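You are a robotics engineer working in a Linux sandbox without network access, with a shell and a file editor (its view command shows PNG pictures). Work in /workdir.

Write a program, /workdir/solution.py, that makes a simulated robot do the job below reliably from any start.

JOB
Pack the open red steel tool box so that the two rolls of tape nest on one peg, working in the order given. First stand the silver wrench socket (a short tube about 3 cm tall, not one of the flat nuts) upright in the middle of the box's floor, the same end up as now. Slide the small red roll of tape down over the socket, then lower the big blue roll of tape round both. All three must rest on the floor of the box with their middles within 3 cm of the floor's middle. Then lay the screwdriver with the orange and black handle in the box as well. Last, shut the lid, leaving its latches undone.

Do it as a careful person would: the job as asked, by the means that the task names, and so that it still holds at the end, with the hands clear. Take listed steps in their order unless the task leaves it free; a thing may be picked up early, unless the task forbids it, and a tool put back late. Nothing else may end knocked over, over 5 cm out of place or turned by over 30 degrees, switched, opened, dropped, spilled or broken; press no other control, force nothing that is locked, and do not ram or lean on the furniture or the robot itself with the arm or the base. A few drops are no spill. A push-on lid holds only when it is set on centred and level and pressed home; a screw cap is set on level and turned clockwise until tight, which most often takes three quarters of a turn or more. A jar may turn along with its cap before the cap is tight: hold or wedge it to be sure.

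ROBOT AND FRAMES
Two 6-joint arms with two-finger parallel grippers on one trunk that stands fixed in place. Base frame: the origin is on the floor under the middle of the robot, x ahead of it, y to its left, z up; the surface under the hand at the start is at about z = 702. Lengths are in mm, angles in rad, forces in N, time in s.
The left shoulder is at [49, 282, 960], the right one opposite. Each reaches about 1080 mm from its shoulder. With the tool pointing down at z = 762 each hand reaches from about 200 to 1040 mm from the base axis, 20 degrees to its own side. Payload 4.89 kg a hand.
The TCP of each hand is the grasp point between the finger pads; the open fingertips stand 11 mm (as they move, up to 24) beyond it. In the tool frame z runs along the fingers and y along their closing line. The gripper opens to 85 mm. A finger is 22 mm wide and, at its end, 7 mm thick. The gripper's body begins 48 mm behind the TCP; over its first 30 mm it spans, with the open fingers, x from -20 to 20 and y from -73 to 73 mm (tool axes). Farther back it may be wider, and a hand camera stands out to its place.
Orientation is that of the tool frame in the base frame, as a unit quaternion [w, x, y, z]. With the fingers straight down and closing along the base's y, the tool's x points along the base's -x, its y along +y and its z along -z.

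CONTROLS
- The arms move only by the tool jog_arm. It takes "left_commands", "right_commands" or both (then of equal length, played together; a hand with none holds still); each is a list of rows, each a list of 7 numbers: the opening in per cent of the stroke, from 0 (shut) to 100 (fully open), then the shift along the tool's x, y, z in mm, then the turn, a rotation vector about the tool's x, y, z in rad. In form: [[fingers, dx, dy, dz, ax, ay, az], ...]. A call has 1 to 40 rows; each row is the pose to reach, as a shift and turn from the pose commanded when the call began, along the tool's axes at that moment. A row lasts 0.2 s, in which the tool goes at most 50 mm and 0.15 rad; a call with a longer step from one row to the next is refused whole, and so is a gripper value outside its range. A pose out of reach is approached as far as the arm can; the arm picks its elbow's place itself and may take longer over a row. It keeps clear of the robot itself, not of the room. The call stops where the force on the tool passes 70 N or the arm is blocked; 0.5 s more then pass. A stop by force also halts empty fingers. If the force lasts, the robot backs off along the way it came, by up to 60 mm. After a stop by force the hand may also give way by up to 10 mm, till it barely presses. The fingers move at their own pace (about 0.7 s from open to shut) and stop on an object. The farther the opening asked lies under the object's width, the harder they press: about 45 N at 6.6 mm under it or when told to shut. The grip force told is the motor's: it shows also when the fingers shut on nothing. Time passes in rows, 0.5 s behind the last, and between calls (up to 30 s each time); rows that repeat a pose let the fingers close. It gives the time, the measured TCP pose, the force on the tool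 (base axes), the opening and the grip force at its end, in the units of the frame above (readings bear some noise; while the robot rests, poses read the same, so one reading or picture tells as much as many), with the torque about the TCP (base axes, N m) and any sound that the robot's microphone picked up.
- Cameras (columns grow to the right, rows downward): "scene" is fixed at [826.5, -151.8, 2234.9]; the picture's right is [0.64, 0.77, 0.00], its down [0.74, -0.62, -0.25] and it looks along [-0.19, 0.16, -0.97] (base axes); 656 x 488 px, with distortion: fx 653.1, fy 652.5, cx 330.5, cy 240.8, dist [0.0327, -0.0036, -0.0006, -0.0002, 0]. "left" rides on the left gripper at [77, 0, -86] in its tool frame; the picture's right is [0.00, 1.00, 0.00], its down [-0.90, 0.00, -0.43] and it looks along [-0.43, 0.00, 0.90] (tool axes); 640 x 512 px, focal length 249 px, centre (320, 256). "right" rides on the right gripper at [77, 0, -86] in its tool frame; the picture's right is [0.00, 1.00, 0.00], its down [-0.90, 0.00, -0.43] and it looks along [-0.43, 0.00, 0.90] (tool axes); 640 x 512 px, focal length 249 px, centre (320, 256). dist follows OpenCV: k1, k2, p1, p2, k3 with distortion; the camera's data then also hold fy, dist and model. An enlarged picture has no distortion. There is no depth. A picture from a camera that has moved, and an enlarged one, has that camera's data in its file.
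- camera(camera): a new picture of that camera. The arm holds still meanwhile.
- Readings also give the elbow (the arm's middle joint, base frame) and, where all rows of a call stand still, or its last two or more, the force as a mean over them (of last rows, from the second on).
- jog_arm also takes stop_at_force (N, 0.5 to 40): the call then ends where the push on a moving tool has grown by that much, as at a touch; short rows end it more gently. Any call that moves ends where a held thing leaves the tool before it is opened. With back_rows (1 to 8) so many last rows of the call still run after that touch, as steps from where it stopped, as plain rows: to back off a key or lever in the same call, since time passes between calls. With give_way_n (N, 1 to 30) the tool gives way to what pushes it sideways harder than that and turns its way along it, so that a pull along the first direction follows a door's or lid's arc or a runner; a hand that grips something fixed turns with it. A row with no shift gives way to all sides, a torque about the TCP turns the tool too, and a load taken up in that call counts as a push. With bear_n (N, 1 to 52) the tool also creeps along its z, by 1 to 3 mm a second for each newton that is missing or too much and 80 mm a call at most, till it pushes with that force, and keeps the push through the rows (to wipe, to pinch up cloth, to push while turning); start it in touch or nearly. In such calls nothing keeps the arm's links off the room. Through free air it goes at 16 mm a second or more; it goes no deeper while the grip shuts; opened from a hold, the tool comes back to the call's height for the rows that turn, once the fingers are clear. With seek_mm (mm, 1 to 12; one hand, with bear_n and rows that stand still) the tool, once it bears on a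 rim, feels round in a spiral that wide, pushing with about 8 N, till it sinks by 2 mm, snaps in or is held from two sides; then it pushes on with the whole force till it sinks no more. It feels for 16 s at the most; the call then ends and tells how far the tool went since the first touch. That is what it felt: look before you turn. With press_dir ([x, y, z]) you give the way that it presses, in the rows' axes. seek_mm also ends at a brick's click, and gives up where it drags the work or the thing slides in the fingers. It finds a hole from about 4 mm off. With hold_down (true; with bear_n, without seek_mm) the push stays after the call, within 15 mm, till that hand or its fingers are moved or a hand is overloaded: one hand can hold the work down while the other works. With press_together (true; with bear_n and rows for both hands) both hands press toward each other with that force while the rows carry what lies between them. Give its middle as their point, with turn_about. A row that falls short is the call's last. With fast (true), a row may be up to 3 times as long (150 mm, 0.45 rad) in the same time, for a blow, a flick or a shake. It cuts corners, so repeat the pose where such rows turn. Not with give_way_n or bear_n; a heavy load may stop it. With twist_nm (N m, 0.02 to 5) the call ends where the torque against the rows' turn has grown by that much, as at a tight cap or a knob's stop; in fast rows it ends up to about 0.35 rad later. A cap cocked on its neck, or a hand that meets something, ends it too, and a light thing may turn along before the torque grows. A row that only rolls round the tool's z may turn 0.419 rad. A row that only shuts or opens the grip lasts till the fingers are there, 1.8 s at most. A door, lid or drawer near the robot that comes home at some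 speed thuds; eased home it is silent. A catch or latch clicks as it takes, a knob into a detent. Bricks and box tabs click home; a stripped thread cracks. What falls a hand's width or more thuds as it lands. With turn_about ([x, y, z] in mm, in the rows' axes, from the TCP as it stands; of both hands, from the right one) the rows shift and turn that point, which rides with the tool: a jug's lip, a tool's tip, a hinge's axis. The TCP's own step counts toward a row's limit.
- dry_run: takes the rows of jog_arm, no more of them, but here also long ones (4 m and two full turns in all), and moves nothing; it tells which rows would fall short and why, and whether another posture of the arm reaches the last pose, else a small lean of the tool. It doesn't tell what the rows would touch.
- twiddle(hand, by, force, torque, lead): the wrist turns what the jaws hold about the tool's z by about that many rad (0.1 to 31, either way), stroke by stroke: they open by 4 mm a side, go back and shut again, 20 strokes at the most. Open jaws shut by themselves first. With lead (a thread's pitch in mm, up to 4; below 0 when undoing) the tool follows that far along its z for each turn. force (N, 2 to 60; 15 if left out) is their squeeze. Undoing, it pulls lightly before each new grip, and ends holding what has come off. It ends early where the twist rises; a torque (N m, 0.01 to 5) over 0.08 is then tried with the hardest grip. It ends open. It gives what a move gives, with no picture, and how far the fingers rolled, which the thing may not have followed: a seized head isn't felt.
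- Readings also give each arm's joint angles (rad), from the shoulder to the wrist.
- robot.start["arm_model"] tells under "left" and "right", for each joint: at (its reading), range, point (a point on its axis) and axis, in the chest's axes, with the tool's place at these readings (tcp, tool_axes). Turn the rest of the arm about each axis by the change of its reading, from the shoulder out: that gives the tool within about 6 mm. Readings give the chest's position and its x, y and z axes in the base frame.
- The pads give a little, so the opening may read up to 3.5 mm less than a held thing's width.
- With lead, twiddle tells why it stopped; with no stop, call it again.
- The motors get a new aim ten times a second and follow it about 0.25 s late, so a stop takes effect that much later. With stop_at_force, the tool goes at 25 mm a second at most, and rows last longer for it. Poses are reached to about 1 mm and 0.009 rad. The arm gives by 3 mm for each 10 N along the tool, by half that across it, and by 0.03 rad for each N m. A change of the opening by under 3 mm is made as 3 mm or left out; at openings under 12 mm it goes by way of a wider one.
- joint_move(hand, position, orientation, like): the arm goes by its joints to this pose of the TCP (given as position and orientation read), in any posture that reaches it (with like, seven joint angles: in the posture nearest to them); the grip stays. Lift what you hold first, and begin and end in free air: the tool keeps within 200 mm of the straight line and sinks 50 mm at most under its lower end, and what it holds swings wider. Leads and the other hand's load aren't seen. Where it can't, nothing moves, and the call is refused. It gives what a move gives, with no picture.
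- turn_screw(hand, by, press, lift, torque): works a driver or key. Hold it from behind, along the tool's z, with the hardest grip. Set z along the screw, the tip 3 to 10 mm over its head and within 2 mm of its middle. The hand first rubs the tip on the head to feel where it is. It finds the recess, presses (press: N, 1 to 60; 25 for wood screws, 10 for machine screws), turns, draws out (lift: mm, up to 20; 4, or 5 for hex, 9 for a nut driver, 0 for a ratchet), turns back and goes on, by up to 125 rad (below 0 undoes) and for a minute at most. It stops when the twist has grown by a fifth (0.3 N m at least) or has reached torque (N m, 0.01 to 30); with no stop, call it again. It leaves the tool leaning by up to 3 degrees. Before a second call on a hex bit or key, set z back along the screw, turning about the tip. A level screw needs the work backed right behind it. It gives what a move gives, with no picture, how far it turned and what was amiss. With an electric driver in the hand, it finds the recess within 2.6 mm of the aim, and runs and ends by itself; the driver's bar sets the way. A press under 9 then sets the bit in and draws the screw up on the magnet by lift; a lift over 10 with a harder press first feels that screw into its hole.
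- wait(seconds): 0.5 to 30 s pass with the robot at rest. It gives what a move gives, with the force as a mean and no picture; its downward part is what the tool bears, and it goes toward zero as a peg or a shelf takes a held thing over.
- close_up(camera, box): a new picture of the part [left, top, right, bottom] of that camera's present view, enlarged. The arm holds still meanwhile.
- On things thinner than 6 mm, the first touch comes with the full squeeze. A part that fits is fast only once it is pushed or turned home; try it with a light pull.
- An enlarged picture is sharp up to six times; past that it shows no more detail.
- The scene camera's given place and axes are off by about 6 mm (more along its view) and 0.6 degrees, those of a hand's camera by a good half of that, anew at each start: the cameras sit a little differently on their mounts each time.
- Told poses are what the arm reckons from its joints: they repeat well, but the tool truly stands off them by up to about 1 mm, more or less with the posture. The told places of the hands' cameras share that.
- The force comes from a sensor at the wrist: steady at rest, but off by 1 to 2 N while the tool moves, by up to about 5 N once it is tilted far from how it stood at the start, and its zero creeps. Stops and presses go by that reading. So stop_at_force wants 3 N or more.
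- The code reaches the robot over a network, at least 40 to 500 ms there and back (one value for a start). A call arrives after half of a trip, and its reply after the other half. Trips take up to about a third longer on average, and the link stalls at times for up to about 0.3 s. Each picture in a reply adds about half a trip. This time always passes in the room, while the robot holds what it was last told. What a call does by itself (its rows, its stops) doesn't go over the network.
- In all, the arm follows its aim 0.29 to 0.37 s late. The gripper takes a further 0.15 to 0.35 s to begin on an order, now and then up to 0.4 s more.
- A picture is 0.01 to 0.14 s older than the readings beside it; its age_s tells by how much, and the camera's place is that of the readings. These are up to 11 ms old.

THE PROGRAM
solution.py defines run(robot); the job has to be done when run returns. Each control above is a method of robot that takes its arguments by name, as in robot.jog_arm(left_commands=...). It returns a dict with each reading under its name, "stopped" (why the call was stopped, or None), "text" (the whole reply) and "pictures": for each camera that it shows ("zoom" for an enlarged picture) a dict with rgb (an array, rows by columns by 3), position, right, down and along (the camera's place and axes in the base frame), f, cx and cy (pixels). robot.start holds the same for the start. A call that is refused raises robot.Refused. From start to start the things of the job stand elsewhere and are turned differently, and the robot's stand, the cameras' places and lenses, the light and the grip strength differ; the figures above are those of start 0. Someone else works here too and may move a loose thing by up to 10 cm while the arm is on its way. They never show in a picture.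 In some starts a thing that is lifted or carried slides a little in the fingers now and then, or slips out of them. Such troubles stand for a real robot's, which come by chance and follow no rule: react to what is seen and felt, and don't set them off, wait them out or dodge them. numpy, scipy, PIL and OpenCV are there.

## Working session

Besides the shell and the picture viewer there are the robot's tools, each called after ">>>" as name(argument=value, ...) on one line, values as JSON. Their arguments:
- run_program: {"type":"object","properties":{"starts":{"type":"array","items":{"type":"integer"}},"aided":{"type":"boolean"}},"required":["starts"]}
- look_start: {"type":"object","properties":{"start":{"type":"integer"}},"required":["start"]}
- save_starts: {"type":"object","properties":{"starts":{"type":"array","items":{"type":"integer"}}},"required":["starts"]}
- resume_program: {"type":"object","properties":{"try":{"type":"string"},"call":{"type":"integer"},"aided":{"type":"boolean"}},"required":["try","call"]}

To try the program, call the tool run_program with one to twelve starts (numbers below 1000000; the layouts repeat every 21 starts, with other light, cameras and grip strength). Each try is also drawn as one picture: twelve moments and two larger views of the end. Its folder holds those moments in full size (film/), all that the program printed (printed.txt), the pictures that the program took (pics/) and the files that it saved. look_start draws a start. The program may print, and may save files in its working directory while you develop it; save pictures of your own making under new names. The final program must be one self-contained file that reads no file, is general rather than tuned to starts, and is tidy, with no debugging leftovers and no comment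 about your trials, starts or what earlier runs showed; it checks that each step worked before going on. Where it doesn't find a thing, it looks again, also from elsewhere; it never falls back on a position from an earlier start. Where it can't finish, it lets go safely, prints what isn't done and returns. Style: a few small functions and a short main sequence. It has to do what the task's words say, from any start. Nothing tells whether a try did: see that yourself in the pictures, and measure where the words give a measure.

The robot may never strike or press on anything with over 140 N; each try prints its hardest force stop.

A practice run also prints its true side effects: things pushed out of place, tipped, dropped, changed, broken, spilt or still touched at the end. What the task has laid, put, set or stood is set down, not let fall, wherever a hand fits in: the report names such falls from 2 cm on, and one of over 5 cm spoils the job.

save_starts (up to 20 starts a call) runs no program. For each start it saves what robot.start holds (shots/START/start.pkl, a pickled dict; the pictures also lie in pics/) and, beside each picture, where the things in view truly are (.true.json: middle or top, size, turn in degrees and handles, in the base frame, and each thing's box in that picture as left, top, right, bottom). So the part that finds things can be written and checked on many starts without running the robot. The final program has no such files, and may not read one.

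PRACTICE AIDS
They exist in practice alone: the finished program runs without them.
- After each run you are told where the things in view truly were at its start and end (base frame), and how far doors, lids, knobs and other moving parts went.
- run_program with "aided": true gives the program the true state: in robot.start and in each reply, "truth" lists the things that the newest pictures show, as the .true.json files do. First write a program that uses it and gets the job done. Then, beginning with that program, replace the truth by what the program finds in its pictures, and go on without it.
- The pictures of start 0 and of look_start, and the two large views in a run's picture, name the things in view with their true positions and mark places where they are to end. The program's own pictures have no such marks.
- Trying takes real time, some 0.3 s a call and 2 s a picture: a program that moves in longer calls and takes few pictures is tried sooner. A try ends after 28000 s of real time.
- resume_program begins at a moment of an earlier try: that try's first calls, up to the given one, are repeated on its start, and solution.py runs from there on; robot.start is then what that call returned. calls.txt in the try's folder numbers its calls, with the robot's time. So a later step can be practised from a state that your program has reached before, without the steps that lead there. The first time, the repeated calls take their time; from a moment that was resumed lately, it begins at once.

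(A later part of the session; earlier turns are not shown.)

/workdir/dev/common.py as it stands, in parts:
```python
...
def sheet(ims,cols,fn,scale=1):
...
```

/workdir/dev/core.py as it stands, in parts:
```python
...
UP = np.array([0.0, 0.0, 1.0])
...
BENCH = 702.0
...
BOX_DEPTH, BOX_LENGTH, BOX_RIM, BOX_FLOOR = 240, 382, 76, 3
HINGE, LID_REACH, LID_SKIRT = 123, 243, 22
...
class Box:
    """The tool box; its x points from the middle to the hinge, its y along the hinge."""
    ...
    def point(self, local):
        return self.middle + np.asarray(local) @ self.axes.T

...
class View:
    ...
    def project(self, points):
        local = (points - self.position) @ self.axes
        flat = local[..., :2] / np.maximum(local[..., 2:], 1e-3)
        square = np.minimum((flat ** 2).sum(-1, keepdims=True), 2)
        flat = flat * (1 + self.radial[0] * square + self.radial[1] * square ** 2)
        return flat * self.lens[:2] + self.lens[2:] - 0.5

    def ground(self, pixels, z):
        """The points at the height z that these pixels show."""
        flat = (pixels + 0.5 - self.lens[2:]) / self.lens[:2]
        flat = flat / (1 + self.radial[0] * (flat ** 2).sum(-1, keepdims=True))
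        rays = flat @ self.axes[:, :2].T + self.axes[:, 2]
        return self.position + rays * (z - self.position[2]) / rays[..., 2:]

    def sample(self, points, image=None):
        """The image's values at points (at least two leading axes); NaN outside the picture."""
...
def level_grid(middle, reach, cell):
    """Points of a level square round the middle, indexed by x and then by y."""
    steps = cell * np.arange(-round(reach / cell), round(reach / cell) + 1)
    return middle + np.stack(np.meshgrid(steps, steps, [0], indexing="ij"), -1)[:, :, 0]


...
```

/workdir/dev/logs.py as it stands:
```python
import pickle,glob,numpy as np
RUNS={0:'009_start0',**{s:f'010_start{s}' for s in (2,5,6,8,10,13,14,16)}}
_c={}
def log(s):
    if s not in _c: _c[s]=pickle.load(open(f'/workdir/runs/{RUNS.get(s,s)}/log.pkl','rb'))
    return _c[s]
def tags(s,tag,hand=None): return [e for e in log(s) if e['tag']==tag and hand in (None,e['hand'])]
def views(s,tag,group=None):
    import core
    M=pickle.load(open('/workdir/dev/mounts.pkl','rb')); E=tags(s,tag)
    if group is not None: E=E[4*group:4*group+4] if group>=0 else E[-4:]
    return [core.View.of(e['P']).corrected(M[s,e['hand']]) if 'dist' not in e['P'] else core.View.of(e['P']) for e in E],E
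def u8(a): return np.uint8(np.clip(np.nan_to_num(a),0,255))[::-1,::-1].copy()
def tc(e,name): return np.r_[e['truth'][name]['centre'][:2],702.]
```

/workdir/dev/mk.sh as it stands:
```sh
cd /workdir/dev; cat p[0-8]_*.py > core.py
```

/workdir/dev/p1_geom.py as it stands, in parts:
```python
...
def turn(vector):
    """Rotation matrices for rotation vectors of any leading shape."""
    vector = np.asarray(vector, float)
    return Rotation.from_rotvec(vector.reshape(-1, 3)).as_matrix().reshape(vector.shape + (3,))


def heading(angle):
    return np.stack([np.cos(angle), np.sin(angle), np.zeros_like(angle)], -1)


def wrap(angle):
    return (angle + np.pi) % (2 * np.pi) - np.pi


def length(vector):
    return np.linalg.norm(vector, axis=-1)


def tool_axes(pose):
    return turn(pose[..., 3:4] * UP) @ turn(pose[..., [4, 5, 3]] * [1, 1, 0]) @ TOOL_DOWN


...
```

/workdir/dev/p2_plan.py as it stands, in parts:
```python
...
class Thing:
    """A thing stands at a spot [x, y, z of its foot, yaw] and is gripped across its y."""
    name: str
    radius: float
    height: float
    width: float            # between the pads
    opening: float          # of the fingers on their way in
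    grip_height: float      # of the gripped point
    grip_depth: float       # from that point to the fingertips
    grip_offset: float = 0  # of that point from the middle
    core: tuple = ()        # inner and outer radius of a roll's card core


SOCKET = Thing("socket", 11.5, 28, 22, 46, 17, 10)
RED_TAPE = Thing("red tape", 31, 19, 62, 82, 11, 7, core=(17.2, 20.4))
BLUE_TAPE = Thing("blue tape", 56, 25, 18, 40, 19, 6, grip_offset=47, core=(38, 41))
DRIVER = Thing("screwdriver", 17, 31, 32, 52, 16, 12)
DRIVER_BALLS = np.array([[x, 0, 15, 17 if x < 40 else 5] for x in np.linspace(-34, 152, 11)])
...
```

View /workdir/dev/a.png

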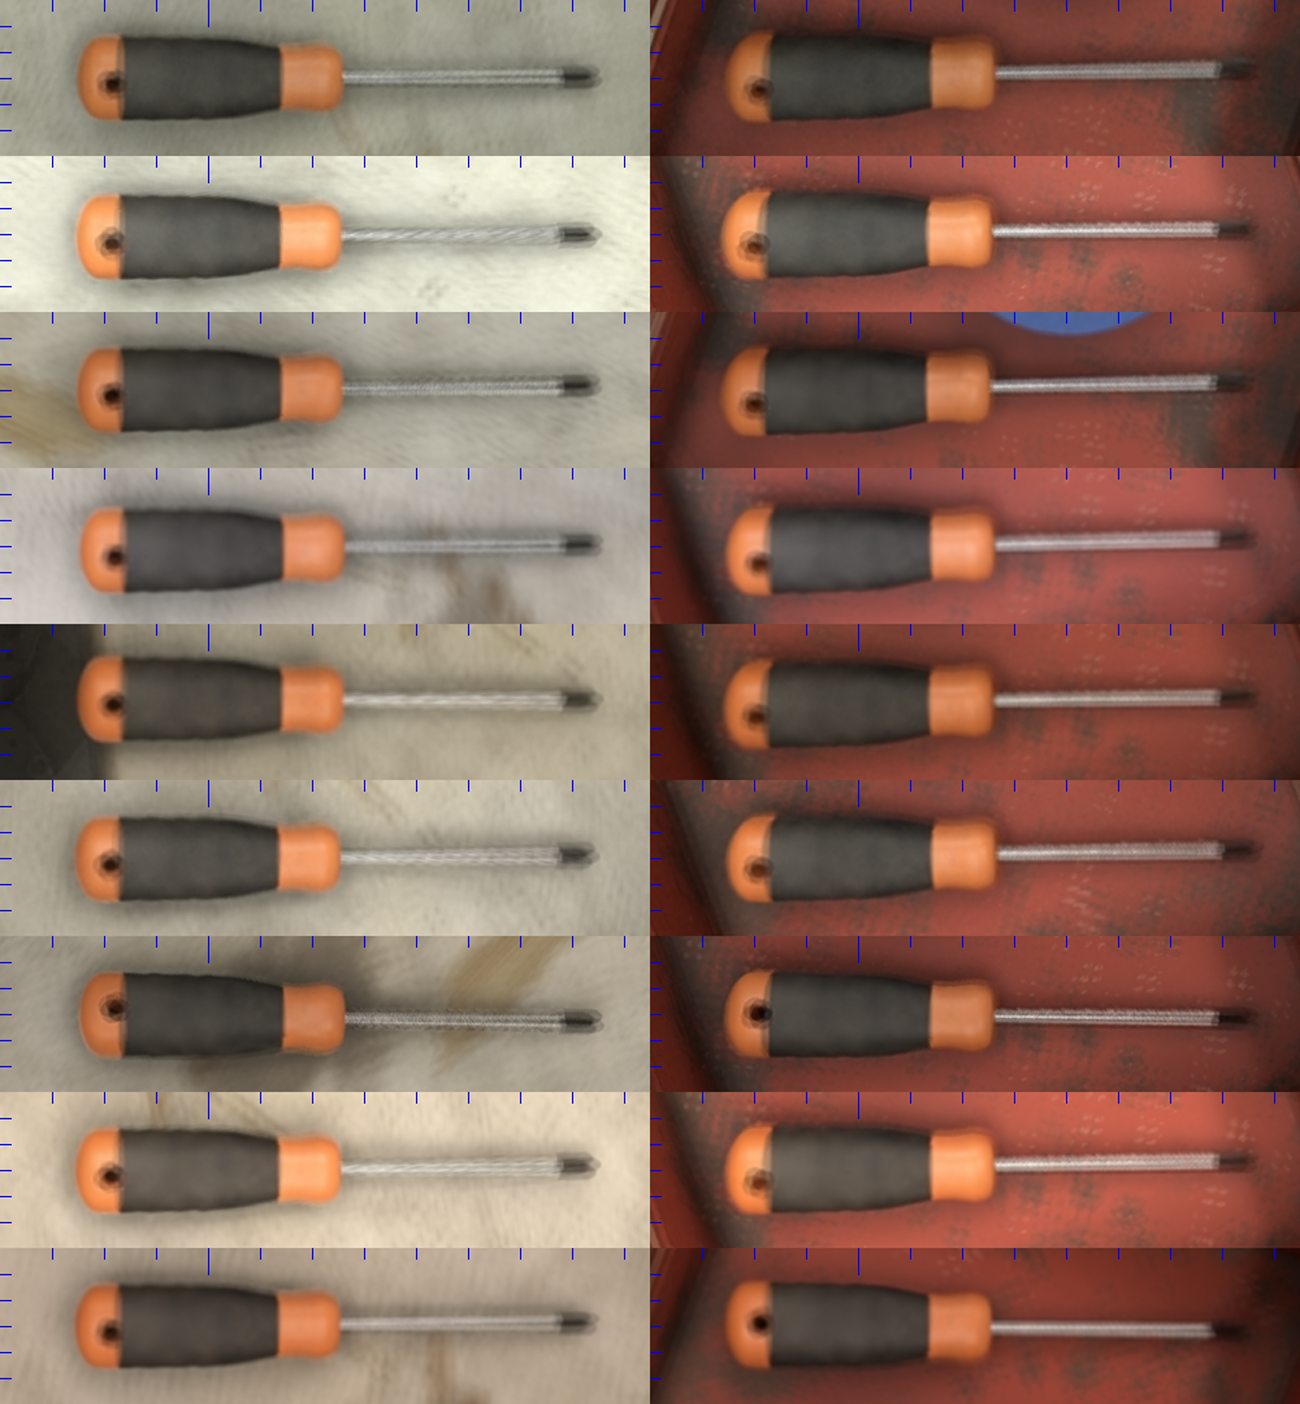

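```bash
cd /workdir/dev; cat > p5_find.py <<'E'
# ---------------------------------------------------------------- finding things

def shades(rgb):
    """Measures of colour whose differences hardly depend on the light."""
    r, g, b = np.moveaxis(np.log(rgb + 8), -1, 0)
    return {"red": r - g, "blue": b - r, "orange": np.minimum(r - g, g - b), "light": r + g}


def pattern(thing, x, y, cell):
    """What the thing shows from above: (shade, one region, another, their usual contrast)."""
    def band(value, low, high):
        return np.clip(np.minimum(value - low, high - value) / cell + 0.5, 0, 1)

    if thing is DRIVER:
        black, tests = band(x, -33, 28) * band(y, -13, 13), []
        for low, high, half in ((-49, -33, 15), (28, 51, 12)):
            orange = band(x, low, high) * band(y, -half, half)
            round_it = band(x, low - 6, high + 6) * band(y, -half - 6, half + 6) - orange
            tests += [("orange", orange, round_it, 0.3), ("light", orange, black, 1.5)]
        return tests
    radius, (inner, outer) = np.hypot(x, y), thing.core
    core, tape = band(radius, inner, outer), band(radius, outer, outer + 4)
    quarters = [(sx * x >= 0) & (sy * y >= 0) for sx, sy in product((-1, 1), repeat=2)]
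    return [("light", core, tape, 0.5),
            *((thing.name.split()[0], tape * part, core * part, 0.6) for part in quarters)]


def best_match(views, thing, middle, reach, cell, yaws):
    """How well (about 1 at best) and at which spot near the middle the views show the thing."""
    grid = level_grid(middle + thing.seen_at * UP, reach + thing.extent, cell)
    stack = np.ma.masked_invalid([view.sample(grid) for view in views])
    picture = shades(stack.mean(0).filled(100).astype(np.float32))
    near = length((grid - middle)[..., :2]) <= reach
    best = (0, None)
    for yaw in yaws:
        x, y, _ = np.moveaxis(level_grid(0, thing.extent, cell) @ turn(yaw * UP), -1, 0)
        score = np.mean([np.log(np.maximum(cv2.filter2D(
            picture[shade], -1, (one / one.sum() - other / other.sum()) / usual), 0.001))
            for shade, one, other, usual in pattern(thing, x, y, cell)], 0)
        score = near * np.exp(score)
        at = np.unravel_index(score.argmax(), score.shape)
        if score[at] > best[0]:
            best = (float(score[at]), np.r_[grid[at][:2], middle[2], yaw])
    return best


def find(views, thing, middle, reach, heights=(0,)):
    """The score and the spot of the thing: first roughly, then finely in place and height."""
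    yaws = np.radians(np.arange(0, 360, 10) if thing is DRIVER else [0])
    cell = 3 if thing is DRIVER else 1.5
    best = max((best_match(views, thing, middle + rise * UP, reach, cell, yaws) for rise in heights),
               key=first)
    for step, turns in ((6, (-4, 0, 4)), (2, (-2, 0, 2)), (1, (-1, 0, 1))):
        spot = best[1]
        yaws = spot[3] + np.radians(turns if thing is DRIVER else [0])
        best = max((best_match(views, thing, spot[:3] + rise * UP, 6, 0.5, yaws)
                    for rise in ((0, -step, step) if len(heights) > 1 else (0,))), key=first)
    return best


E
python - <<'E'
s=open('p2_plan.py').read()
s=s.replace('''    grip_offset: float = 0  # of that point from the middle
''','''    seen_at: float          # the height at which its looks are matched
    extent: float           # the radius of what is matched
    grip_offset: float = 0  # of the gripped point from the middle
''')
s=s.replace('46, 17, 10)','46, 17, 10, 14, 26)').replace('82, 11, 7,','82, 11, 7, 19, 26,').replace('40, 19, 6,','40, 19, 6, 25, 46,').replace('52, 16, 12)','52, 16, 12, 22, 60)')
open('p2_plan.py','w').write(s)
s=open('p1_geom.py').read()
s=s.replace('def tool_axes','def first(items):\n    return items[0]\n\n\ndef tool_axes',1)
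open('p1_geom.py','w').write(s)
E
sh mk.sh
cat > t_find.py <<'E'
import time
from logs import *; from core import *
np.set_printoptions(precision=1,suppress=True,linewidth=200)
NAME={SOCKET:'socket',RED_TAPE:'insulating tape',BLUE_TAPE:'masking tape',DRIVER:'cross screwdriver'}
def true(e,th):
    t=e['truth'][NAME[th]]; y=np.radians(t['yaw']); c=np.r_[t['centre'][:2],t['centre'][2]-th.height/2]
    return np.r_[c-52*heading(y),y] if th is DRIVER else np.r_[c,0]
def err(sp,t): d=sp-t; d[3]=np.degrees(wrap(d[3])); return d
if __name__=='__main__':
  for th in (RED_TAPE,BLUE_TAPE,DRIVER):
    print(th.name)
    for s in RUNS:
        o=[]; t0=time.time()
        for tag,g,hs in (('scene',0,(0,)),('look ',-1,(0,15)),('pre ',-1,(0,)),('held ',-1,(30,40,50)),('check ',-1,(0,15))):
            V,E=views(s,tag+th.name*(tag!='scene'),g)
            if tag in('scene','pre ','held '): V,E=(V[:1],E[:1]) if tag=='scene' else (V[-1:],E[-1:])
            t=true(E[0],th)
            sc,sp=find(V,th,np.array([550,0,702.]),800,hs) if tag=='scene' else find(V,th,np.r_[t[:2]+3,702],30 if tag=='held ' else 120,hs)
            o.append(f'{tag[:3]} {sc:.2f} '+' '.join(f'{x:.1f}' for x in err(sp,t)[:3+(th is DRIVER)]))
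        print(s,' | '.join(o),round(time.time()-t0,1))
E
python t_find.py
```

```text
red tape
0 sce 0.55 -6.5 4.5 0.5 | loo 1.04 -0.5 0.0 1.5 | pre 1.25 -0.5 0.0 0.5 | hel 1.52 -0.5 0.0 0.5 | che 1.11 0.0 0.0 1.5 0.9
2 sce 0.56 -4.5 -9.5 0.5 | loo 1.05 -0.5 1.0 0.5 | pre 1.29 -0.5 0.5 0.5 | hel 1.43 -0.5 1.5 0.5 | che 1.10 0.0 0.5 1.5 0.8
5 sce 0.61 -4.0 1.0 0.5 | loo 1.06 0.5 0.0 0.5 | pre 1.13 0.5 -0.5 0.5 | hel 1.50 -1.0 0.0 2.5 | che 1.09 1.0 0.0 0.5 0.8
6 sce 0.82 1.0 1.0 0.5 | loo 1.02 0.0 -1.0 -0.5 | pre 1.37 0.5 0.5 0.5 | hel 1.49 0.5 0.0 -0.5 | che 1.05 0.5 -0.5 0.5 0.9
8 sce 0.59 15.0 1.0 0.5 | loo 1.07 -0.5 1.0 0.5 | pre 1.13 0.0 0.5 0.5 | hel 1.56 -0.5 0.0 1.5 | che 1.11 -1.0 1.0 1.5 0.8
10 sce 0.64 10.0 -6.5 0.5 | loo 1.00 -1.0 -0.5 0.5 | pre 1.01 -0.5 -0.5 0.5 | hel 0.83 0.0 -1.0 -0.5 | che 1.10 -0.5 -0.5 0.5 0.8
13 sce 0.78 -1.0 13.0 0.5 | loo 1.03 0.5 -0.5 0.5 | pre 1.20 0.5 -0.5 0.5 | hel 1.41 0.0 0.0 0.5 | che 1.14 1.0 -0.5 -0.5 0.8
14 sce 0.60 5.5 0.0 0.5 | loo 0.96 -1.5 0.0 0.5 | pre 1.01 -1.5 0.0 0.5 | hel 1.45 -2.5 -0.5 1.5 | che 1.04 -1.5 -0.5 0.5 0.8
16 sce 0.69 -7.5 4.0 0.5 | loo 1.04 0.0 0.0 1.5 | pre 1.13 0.5 0.0 0.5 | hel 1.14 1.0 0.5 0.5 | che 1.18 -1.0 0.0 0.5 0.9
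blue tape
0 sce 0.62 -6.5 5.0 0.5 | loo 1.39 -0.5 0.0 1.5 | pre 1.53 0.0 0.0 0.5 | hel 1.11 0.0 0.0 -0.5 | che 1.61 -0.5 0.5 0.5 1.3
2 sce 0.64 -3.5 -10.0 0.5 | loo 1.44 -0.5 1.0 1.5 | pre 1.56 -0.5 1.0 0.5 | hel 1.01 -0.5 1.0 -0.5 | che 1.57 -0.5 1.0 1.5 1.3
5 sce 0.74 -5.0 -1.5 0.5 | loo 1.42 -0.5 -0.5 0.5 | pre 1.58 -1.0 -0.5 0.5 | hel 1.09 -1.5 -0.5 0.5 | che 1.66 -1.0 -0.5 1.5 1.3
6 sce 0.95 1.0 2.0 0.5 | loo 1.33 -0.5 -1.0 1.5 | pre 1.45 -0.5 -0.5 0.5 | hel 0.92 -1.0 -2.0 0.5 | che 1.52 -0.5 -1.0 0.5 1.3
8 sce 0.72 13.5 -1.5 0.5 | loo 1.37 0.0 -1.0 0.5 | pre 1.42 -0.5 -1.0 0.5 | hel 0.99 0.0 -1.0 -0.5 | che 1.57 0.0 -1.0 0.5 1.2
10 sce 0.80 9.5 -6.0 0.5 | loo 1.39 -1.0 0.0 1.5 | pre 1.54 -1.0 -0.5 0.5 | hel 0.99 -1.0 -1.5 0.5 | che 1.59 -0.5 -0.5 0.5 1.3
13 sce 0.83 -1.0 11.5 0.5 | loo 1.45 0.5 -1.0 0.5 | pre 1.55 0.5 -0.5 0.5 | hel 0.97 1.0 -1.0 0.5 | che 1.63 1.5 -1.0 -0.5 1.2
14 sce 0.65 8.0 -2.0 0.5 | loo 1.33 -1.5 0.0 1.5 | pre 1.45 -1.0 0.5 0.5 | hel 0.84 -1.0 -1.0 0.5 | che 1.54 -0.5 0.0 1.5 1.3
16 sce 0.75 -4.5 4.5 0.5 | loo 1.34 0.0 1.0 1.5 | pre 1.43 0.5 1.0 0.5 | hel 0.97 -0.5 1.0 0.5 | che 1.55 0.5 1.5 0.5 1.2
screwdriver
0 sce 0.80 -6.0 6.1 0.5 0.0 | loo 1.01 0.5 0.0 0.5 0.0 | pre 0.86 4.0 -1.5 0.5 0.0 | hel 0.70 0.0 -3.5 9.5 171.0 | che 0.86 0.5 1.5 2.5 -1.0 5.0
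2 sce 0.80 -3.4 -10.5 0.5 0.0 | loo 0.97 1.0 0.5 -0.5 0.0 | pre 0.88 1.5 3.0 0.5 0.0 | hel 0.76 6.5 -4.5 4.5 174.0 | che 0.84 0.5 1.0 3.5 -1.0 5.0
5 sce 0.89 -1.3 -1.5 0.5 -1.0 | loo 0.99 0.0 -0.5 -0.5 0.0 | pre 0.84 -1.0 -3.0 0.5 0.0 | hel 0.90 -3.5 0.5 11.5 -2.0 | che 0.87 2.0 0.0 1.5 -1.0 4.9
6 sce 0.84 1.3 -2.0 0.5 0.0 | loo 0.93 0.0 -1.5 -1.5 -1.0 | pre 0.80 1.5 -0.5 0.5 -1.0 | hel 0.82 0.0 0.0 5.5 0.0 | che 0.85 0.0 0.0 1.5 -1.0 4.9
8 sce 0.79 14.7 2.4 0.5 0.0 | loo 0.95 0.0 -1.5 -2.5 0.0 | pre 0.68 -3.5 -1.5 0.5 0.0 | hel 0.89 -4.0 -3.0 9.5 -2.0 | che 0.86 0.5 0.0 1.5 -1.0 4.8
10 sce 0.83 10.0 -6.5 0.5 0.0 | loo 0.97 -1.0 0.0 -0.5 0.0 | pre 0.78 -4.0 0.5 0.5 -1.0 | hel 0.72 5.5 -6.0 2.5 176.0 | che 0.85 -0.5 0.5 0.5 -1.0 4.9
13 sce 0.69 0.7 13.9 0.5 -1.0 | loo 0.97 0.5 0.0 -0.5 1.0 | pre 0.85 -1.0 2.0 0.5 1.0 | hel 0.94 -3.0 -0.5 10.5 3.0 | che 0.82 0.0 0.5 2.5 1.0 4.8
14 sce 0.78 4.8 1.0 0.5 0.0 | loo 0.90 -1.0 -0.5 -0.5 0.0 | pre 0.76 -6.0 -1.0 0.5 0.0 | hel 0.93 -5.0 -2.5 11.5 0.0 | che 0.84 -0.5 1.5 2.5 -1.0 4.8
16 sce 0.79 -2.0 4.5 0.5 0.0 | loo 0.95 0.5 1.5 -1.5 0.0 | pre 0.75 2.0 3.0 0.5 0.0 | hel 0.87 -5.5 0.0 11.5 3.0 | che 0.84 1.0 0.0 0.5 1.0 4.8
```

```bash
cd /workdir/dev; cat > t_clut.py <<'E'
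from logs import *; from common import sheet; from core import *
def blur(a,s): return cv2.GaussianBlur(a,(0,0),s)
ims=[]
for s,t in ((0,'look socket'),(2,'look socket'),(6,'look socket'),(10,'look socket'),(14,'look screwdriver'),(16,'look socket')):
    V,E=views(s,t,-1); c=np.r_[E[0]['centre'][:2],702.]; g=level_grid(c,170,1)
    S=np.array([v.sample(g) for v in V]); L=np.log(S.mean(-1)+8); ok=np.isfinite(L); L=np.nan_to_num(L,nan=4.8)
    B=np.array([blur(l,1)-blur(l,3) for l in L])
    N=[];D=[]
    for i,j in combinations(range(4),2):
        n=2*blur(B[i]*B[j],3)/(blur(B[i]**2+B[j]**2,3)+1e-6); N.append(n*ok[i]*ok[j])
        d=np.log(np.nan_to_num(S[i],nan=100)+8)-np.log(np.nan_to_num(S[j],nan=10)+8); d-=np.median(d[n>.7],0); D.append(length(d))
    N=np.array(N); D=np.array(D); C=np.sort(N*(D<.2),0); N=np.sort(N,0)
    ims+=[u8(np.nanmedian(S,0)),u8(N[-1]*255),u8(C[-1]*255),u8(C[-3]*255),u8(np.sort(D,0)[0]*1000)]
sheet(ims,5,'a.png')
E
python t_clut.py 2>/dev/null
```

```text
(no output)
```

View /workdir/dev/a.png

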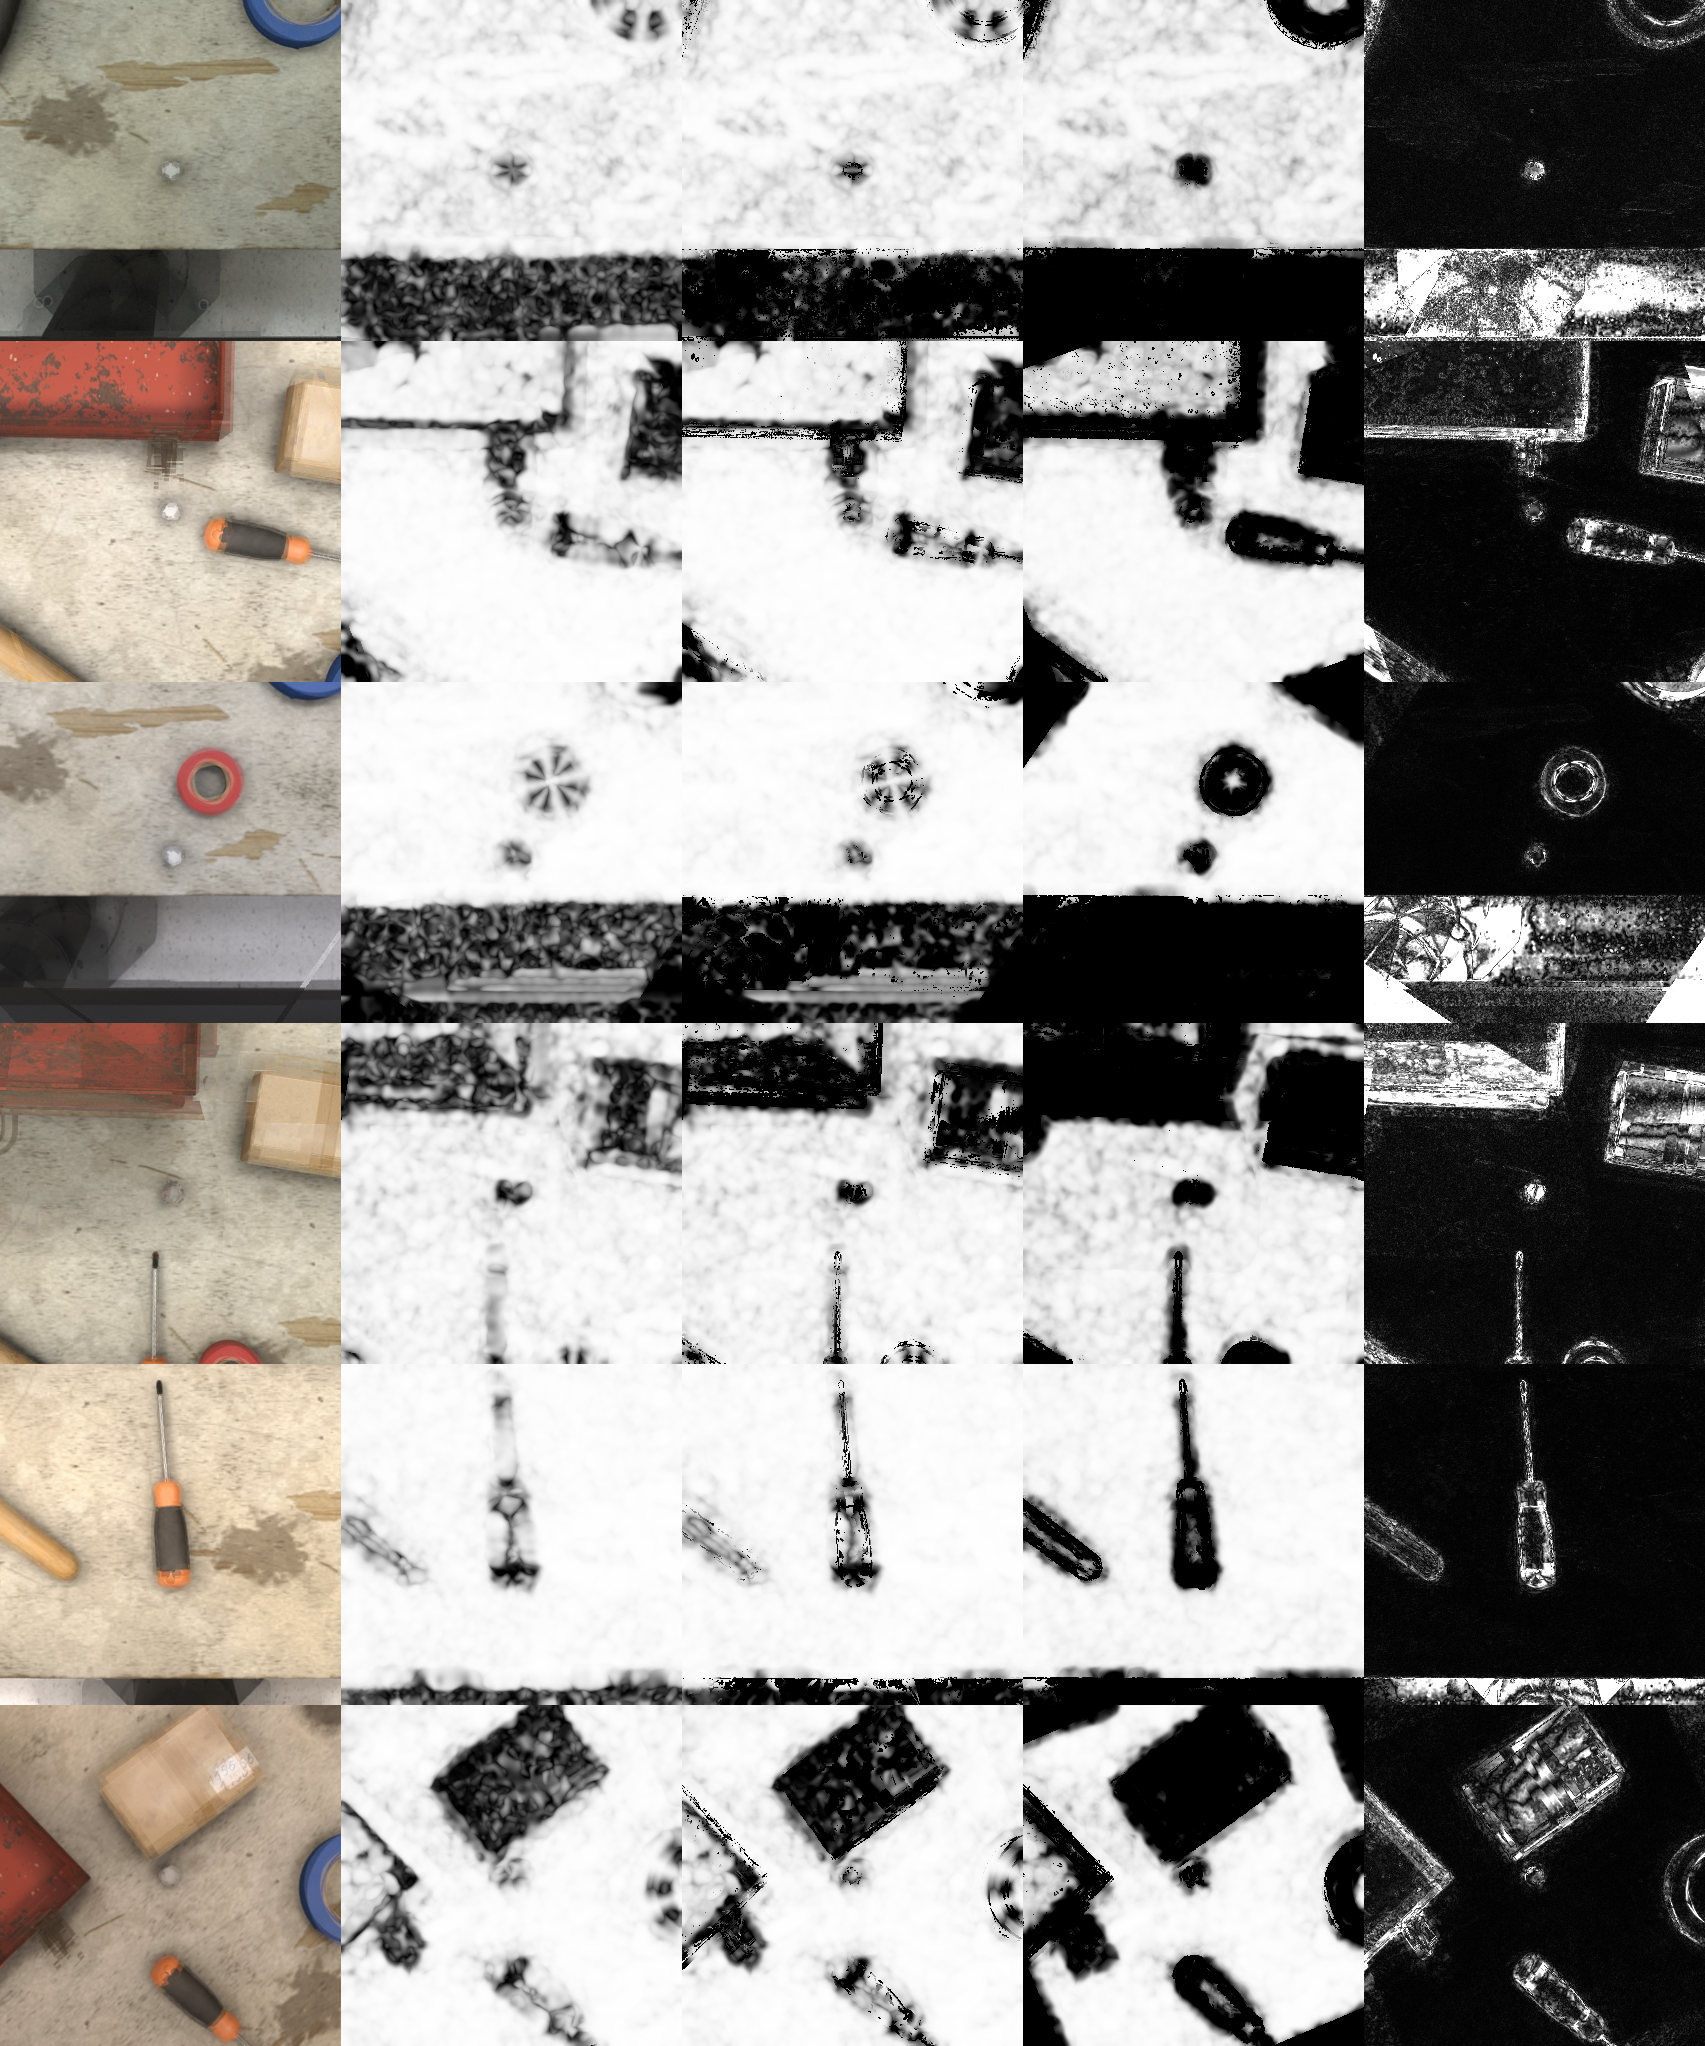

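```bash
cd /workdir/dev; cat > t_clut.py <<'E'
from logs import *; from common import sheet; from core import *
import time
def blur(a,s): return cv2.GaussianBlur(a,(0,0),s)
def agreement(views,grid,window):
    tones=[np.log(view.sample(grid).mean(-1)+8) for view in views]
    marks=[blur(t,0.8)-blur(t,2) for t in tones]
    alike=[2*blur(a*b,window)/(blur(a*a+b*b,window)+1e-6) for a,b in combinations(marks,2)]
    return np.sort(np.nan_to_num(alike),0)
ims=[]
for s,t in ((2,'look socket'),(10,'look socket'),(16,'look socket'),(0,'box'),(13,'look screwdriver'),(14,'look red tape')):
    t0=time.time()
    V,E=views(s,t,-1); c=np.r_[E[0]['centre'][:2],702.] if t!='box' else np.array([600,300,702.]); g=level_grid(c,170,1.25)
    S=np.array([v.sample(g) for v in V]); R=np.arange(0,150,3)
    A=np.array([agreement(V,g+r*UP,3) for r in R])
    a=A[:,-4:].mean(1); clear=A[0,-3]>.65
    top=R[a.argmax(0)]; conf=a.max(0)
    h=np.where(clear,0,np.where(conf>.55,top,30)); hm=ndimage.median_filter(h,5)
    cm=lambda x:cv2.applyColorMap(u8(x*1.7),cv2.COLORMAP_TURBO)[...,::-1]
    ims+=[u8(np.nanmedian(S,0)),u8(clear*255),cm(top),u8(conf*255),cm(hm)]; print(time.time()-t0)
sheet(ims,5,'a.png')
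E
python t_clut.py 2>/dev/null
```

```text
1.4389193058013916
1.4087915420532227
1.31636643409729
1.3777837753295898
1.41361403465271
1.3501052856445312
```

View /workdir/dev/a.png

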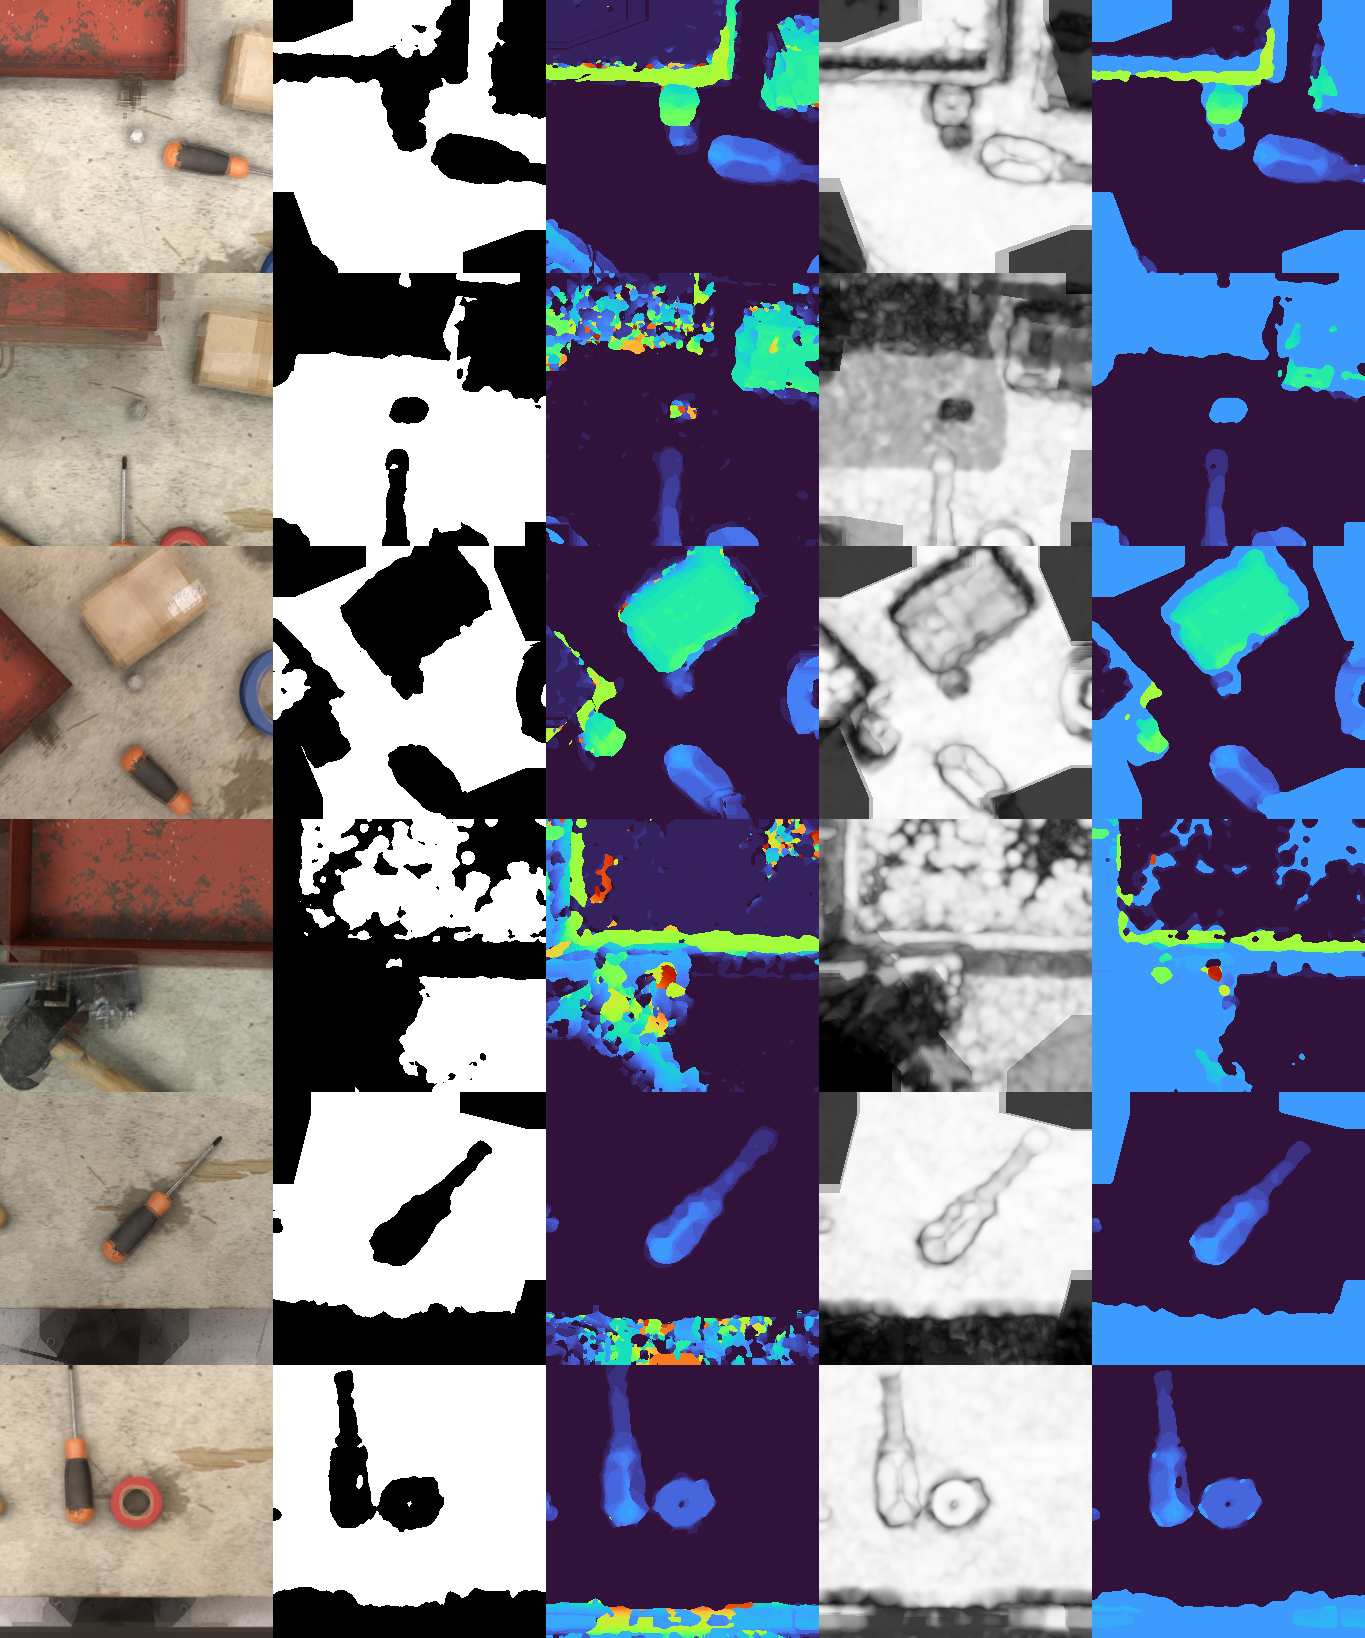

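```bash
cd /workdir/dev; cat > p6_more.py <<'E'
def blur(image, sigma):
    return cv2.GaussianBlur(image, (0, 0), sigma)


def agreement(views, grid):
    """How alike (1 at best) the fine marks are that the views show at the grid's points."""
    tones = [np.log(view.sample(grid).mean(-1) + 8) for view in views]
    marks = [blur(tone, 0.8) - blur(tone, 2) for tone in tones]
    alike = [2 * blur(a * b, 3) / (blur(a * a + b * b, 3) + 1e-6) for a, b in combinations(marks, 2)]
    return np.sort(np.nan_to_num(alike), 0)[-3:].mean(0)


def relief(views, grid):
    """The height over the bench of what lies at the grid's points; NaN where it is not plain."""
    rises = np.arange(0, 150, 3)
    alike = np.array([agreement(views, grid + rise * UP) for rise in rises])
    return np.where(alike.max(0) > 0.55, rises[alike.argmax(0)], np.nan)


def standing_out(view, views, grid, floor):
    """Where (0 to 1) the view shows something else than the others see on the floor behind."""
    behind = view.ground(view.project(grid), floor)
    own, gaps = np.log(view.sample(behind) + 8), []
    for other in views:
        if other is not view:
            gap = own - np.log(other.sample(behind) + 8)
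            coded = np.uint8(np.clip(128 + 200 * np.nan_to_num(gap[::4, ::4]), 0, 255))
            light = cv2.resize(cv2.medianBlur(coded, 19), gap.shape[1::-1]) / 200 - 0.64
            gaps.append(np.nan_to_num(blur(length(gap - light), 1), nan=1))
    return np.minimum(np.sort(gaps, 0)[1] / 0.2, 1) / np.isfinite(own[..., 0])


def socket_scores(views, grid, floor):
    """The mirror-bright socket is a small patch about which the views disagree."""
    maps = np.ma.masked_invalid([standing_out(view, views, grid, floor) for view in views])
    odd = maps.mean(0).filled(0.5)
    radius = length(level_grid(0, 24, length(grid[0, 1] - grid[0, 0])))
    disc, ring = radius < 10.5, (radius > 17) & (radius < 23)
    return cv2.filter2D(odd, -1, disc / disc.sum() - ring / ring.sum()), odd


def box_fit(views, box, sigma):
    """The score and the box whose outline with its lid best encloses the red in the views."""
    reds = [np.clip(shades(np.float32(view.rgb))["red"], 0.1, 0.55) for view in views]
    edges = [red - blur(red, sigma) for red in reds]
    half = BOX_LENGTH / 2
    body = np.array([*product((-BOX_DEPTH / 2, BOX_DEPTH / 2), (-half, half), (0, BOX_RIM))])
    lid = np.array([*product((-LID_REACH, 0), (-half, half), (0, LID_SKIRT))])

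    def moved(by):
        return Box(box.middle + [*by[:2], 0], box.yaw + by[2] / 200, box.opening + by[3] / 200)

    def misfit(by):
        tried, total = moved(by), 0
        hinge, axes = tried.lid(tried.opening)
        for view, edge in zip(views, edges):
            inside = np.zeros(edge.shape, np.uint8)
            for corners in (tried.point(body), hinge + lid @ axes.T):
                pixels = np.int32(16 * np.clip(view.project(corners), -2e4, 2e4))
                cv2.fillConvexPoly(inside, cv2.convexHull(pixels), 1, shift=4)
            total -= np.vdot(inside, edge)
        return total / sigma / len(views)

    fit = optimize.minimize(misfit, np.zeros(4), method="Nelder-Mead", options=dict(
        initial_simplex=2 * sigma * np.eye(5, 4, -1), xatol=0.2, fatol=np.inf))
    return -fit.fun, moved(fit.x)


def rough_box(view):
    """The box at the largest patch of red, turned whichever way fits best."""
    red = blur(shades(np.float32(view.rgb))["red"], 3) > 0.5
    labels = ndimage.label(red)[0]
    patch = labels == 1 + np.bincount(labels.ravel(), minlength=2)[1:].argmax()
    if patch.sum() < 3000:
        return None
    middle = view.ground(np.argwhere(patch).mean(0)[::-1], BENCH + BOX_RIM) - BOX_RIM * UP
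    fits = [box_fit([view], Box(middle - 50 * heading(yaw), yaw, 1.7), 15)
            for yaw in np.arange(8) * np.pi / 4]
    return box_fit([view], max(fits, key=first)[1], 4)


E
sh mk.sh
cat > t_box.py <<'E'
import time,sys
from logs import *; from core import *; import common
np.set_printoptions(precision=1,suppress=True,linewidth=200)
def tbox(T):
    c=np.r_[T['red tool box']['top'][:2],702.]; a=T['tool box lid']['axis']
    return Box(c,np.arctan2(-a[0],a[1]),np.radians(100))
def e(b,t): return np.r_[(b.middle-t.middle)[:2],np.degrees(wrap(b.yaw-t.yaw)),np.degrees(b.opening)]
for s in RUNS:
    t0=time.time(); V,E=views(s,'scene',0); t=tbox(E[0]['truth']); sc,b=rough_box(V[0]); o=[s,round(sc),e(b,t)]
    for tag in ('box','check screwdriver','calib'):
        V,E=views(s,tag,0); sc,b2=box_fit(V,box_fit(V,b,12)[1],3); o+=[tag[:3],round(sc),e(b2,t)]
    print(*o,round(time.time()-t0,1))
E
python t_box.py
cat > t_sock.py <<'E'
import time,sys,warnings; warnings.simplefilter('ignore')
from logs import *; from core import *; from common import sheet
np.set_printoptions(precision=1,suppress=True,linewidth=200)
ims=[]
for s in RUNS:
  o=[s]
  for tag,g,reach,fl in (('look socket',0,170,702),('look socket',-1,170,702),('check socket',0,90,705)):
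    V,E=views(s,tag,g)
    if not V: continue
    c=tc(E[-1],'socket'); G=level_grid(np.r_[c[:2],fl+14],reach,1); S,odd=socket_scores(V,G,fl)
    at=np.unravel_index(S.argmax(),S.shape); d=length((G-c)[...,:2])
    o+=[tag[:3],f'{S[d<6].max():.2f}',(G[at]-c)[:2],f'2nd {S[d>25].max():.2f}']
    if g==-1: ims+=[u8(odd*255),u8(S*255)]
  print(*o)
sheet(ims,6,'a.png',.9)
E
python t_sock.py
```

```text
0 88 [ -4.1   8.4  -0.1 101.2] box 149 [  0.9   0.7  -0.1 100.3] che 125 [  1.1   0.3  -0.2 107.6] cal 82 [ 1.7  0.7 -0.2 99.9] 0.7
2 72 [ -2.1 -10.8   0.  100.1] box 157 [  1.1   2.1  -0.1 100.1] che 125 [  1.7  -0.2  -0.  101.8] cal 82 [  1.5   1.9  -0.3 100.1] 0.7
5 88 [ -0.5  -1.6  -0.6 100.7] box 149 [  1.8   0.   -0.  100.2] che 130 [  2.    0.4  -0.1 103.1] cal 78 [  3.2   1.   -0.3 100.1] 0.7
6 96 [-0.3  1.  -0.3 99.8] box 151 [  1.6  -0.6   0.  100.5] che 120 [  0.   -1.1  -0.  103.2] cal 82 [  2.1   0.2  -0.1 100.2] 0.7
8 85 [ 19.9   3.1  -0.6 101.1] box 136 [  0.9   1.   -0.1 109.8] che 53 [23.7 -1.4 -0.2 95. ] cal 85 [ 1.4  1.5 -0.3 99.6] 0.7
10 62 [ 10.1  -7.4  -0.1 100.9] box 140 [ -2.2  -0.2   0.3 105.1] che 149 [ -1.3  -0.6   0.1 101.5] cal 95 [ -2.    0.1   0.2 100.2] 0.7
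13 97 [  2.7   9.   -0.8 100.3] box 152 [  1.4  -0.7  -0.  100.2] che 123 [  2.3  -1.3  -0.1 103.9] cal 83 [ 1.8 -0.3 -0.1 99.9] 0.7
14 89 [  8.2   3.1  -0.1 100.7] box 147 [ -0.4  -0.1  -0.3 100.7] che 126 [  1.   -0.6  -0.1 105.3] cal 88 [ -0.4   0.1  -0.2 100.4] 0.7
16 104 [ -0.1   4.3  -0.5 100.4] box 151 [  0.5   2.   -0.  100.1] che 142 [  1.    2.   -0.1 101.5] cal 83 [  0.    2.3   0.  100.6] 0.7
0 loo 0.79 [0. 0.] 2nd 0.40 loo 0.79 [0. 0.] 2nd 0.40 che 0.68 [0. 0.] 2nd 0.31
2 loo 0.72 [-1.  0.] 2nd 0.51 loo 0.72 [-1.  0.] 2nd 0.51 che 0.82 [0. 1.] 2nd 0.45
5 loo 0.84 [1. 0.] 2nd 0.57 loo 0.84 [1. 0.] 2nd 0.57 che 0.82 [ 1. -1.] 2nd 0.52
6 loo 0.85 [-2. -2.] 2nd 0.55 loo 0.85 [-2. -2.] 2nd 0.55 che 0.82 [ 0. -1.] 2nd 0.59
8 loo 0.74 [ 1. -1.] 2nd 0.50 loo 0.74 [ 1. -1.] 2nd 0.50 che 0.77 [ 1. -1.] 2nd 0.44
10 loo 0.59 [ 170. -170.] 2nd 0.61 loo 0.59 [ 170. -170.] 2nd 0.61 che 0.74 [1. 1.] 2nd 0.16
13 loo 0.86 [ 1. -1.] 2nd 0.55 loo 0.86 [ 1. -1.] 2nd 0.55 che 0.81 [1. 0.] 2nd 0.54
14 loo 0.84 [-1. -1.] 2nd 0.58 loo 0.84 [-3.  0.] 2nd 0.57 che 0.81 [-1. -1.] 2nd 0.54
16 loo 0.85 [0. 1.] 2nd 0.53 loo 0.73 [-1.  0.] 2nd 0.57 che 0.00 [ -3. -69.] 2nd 0.00
```

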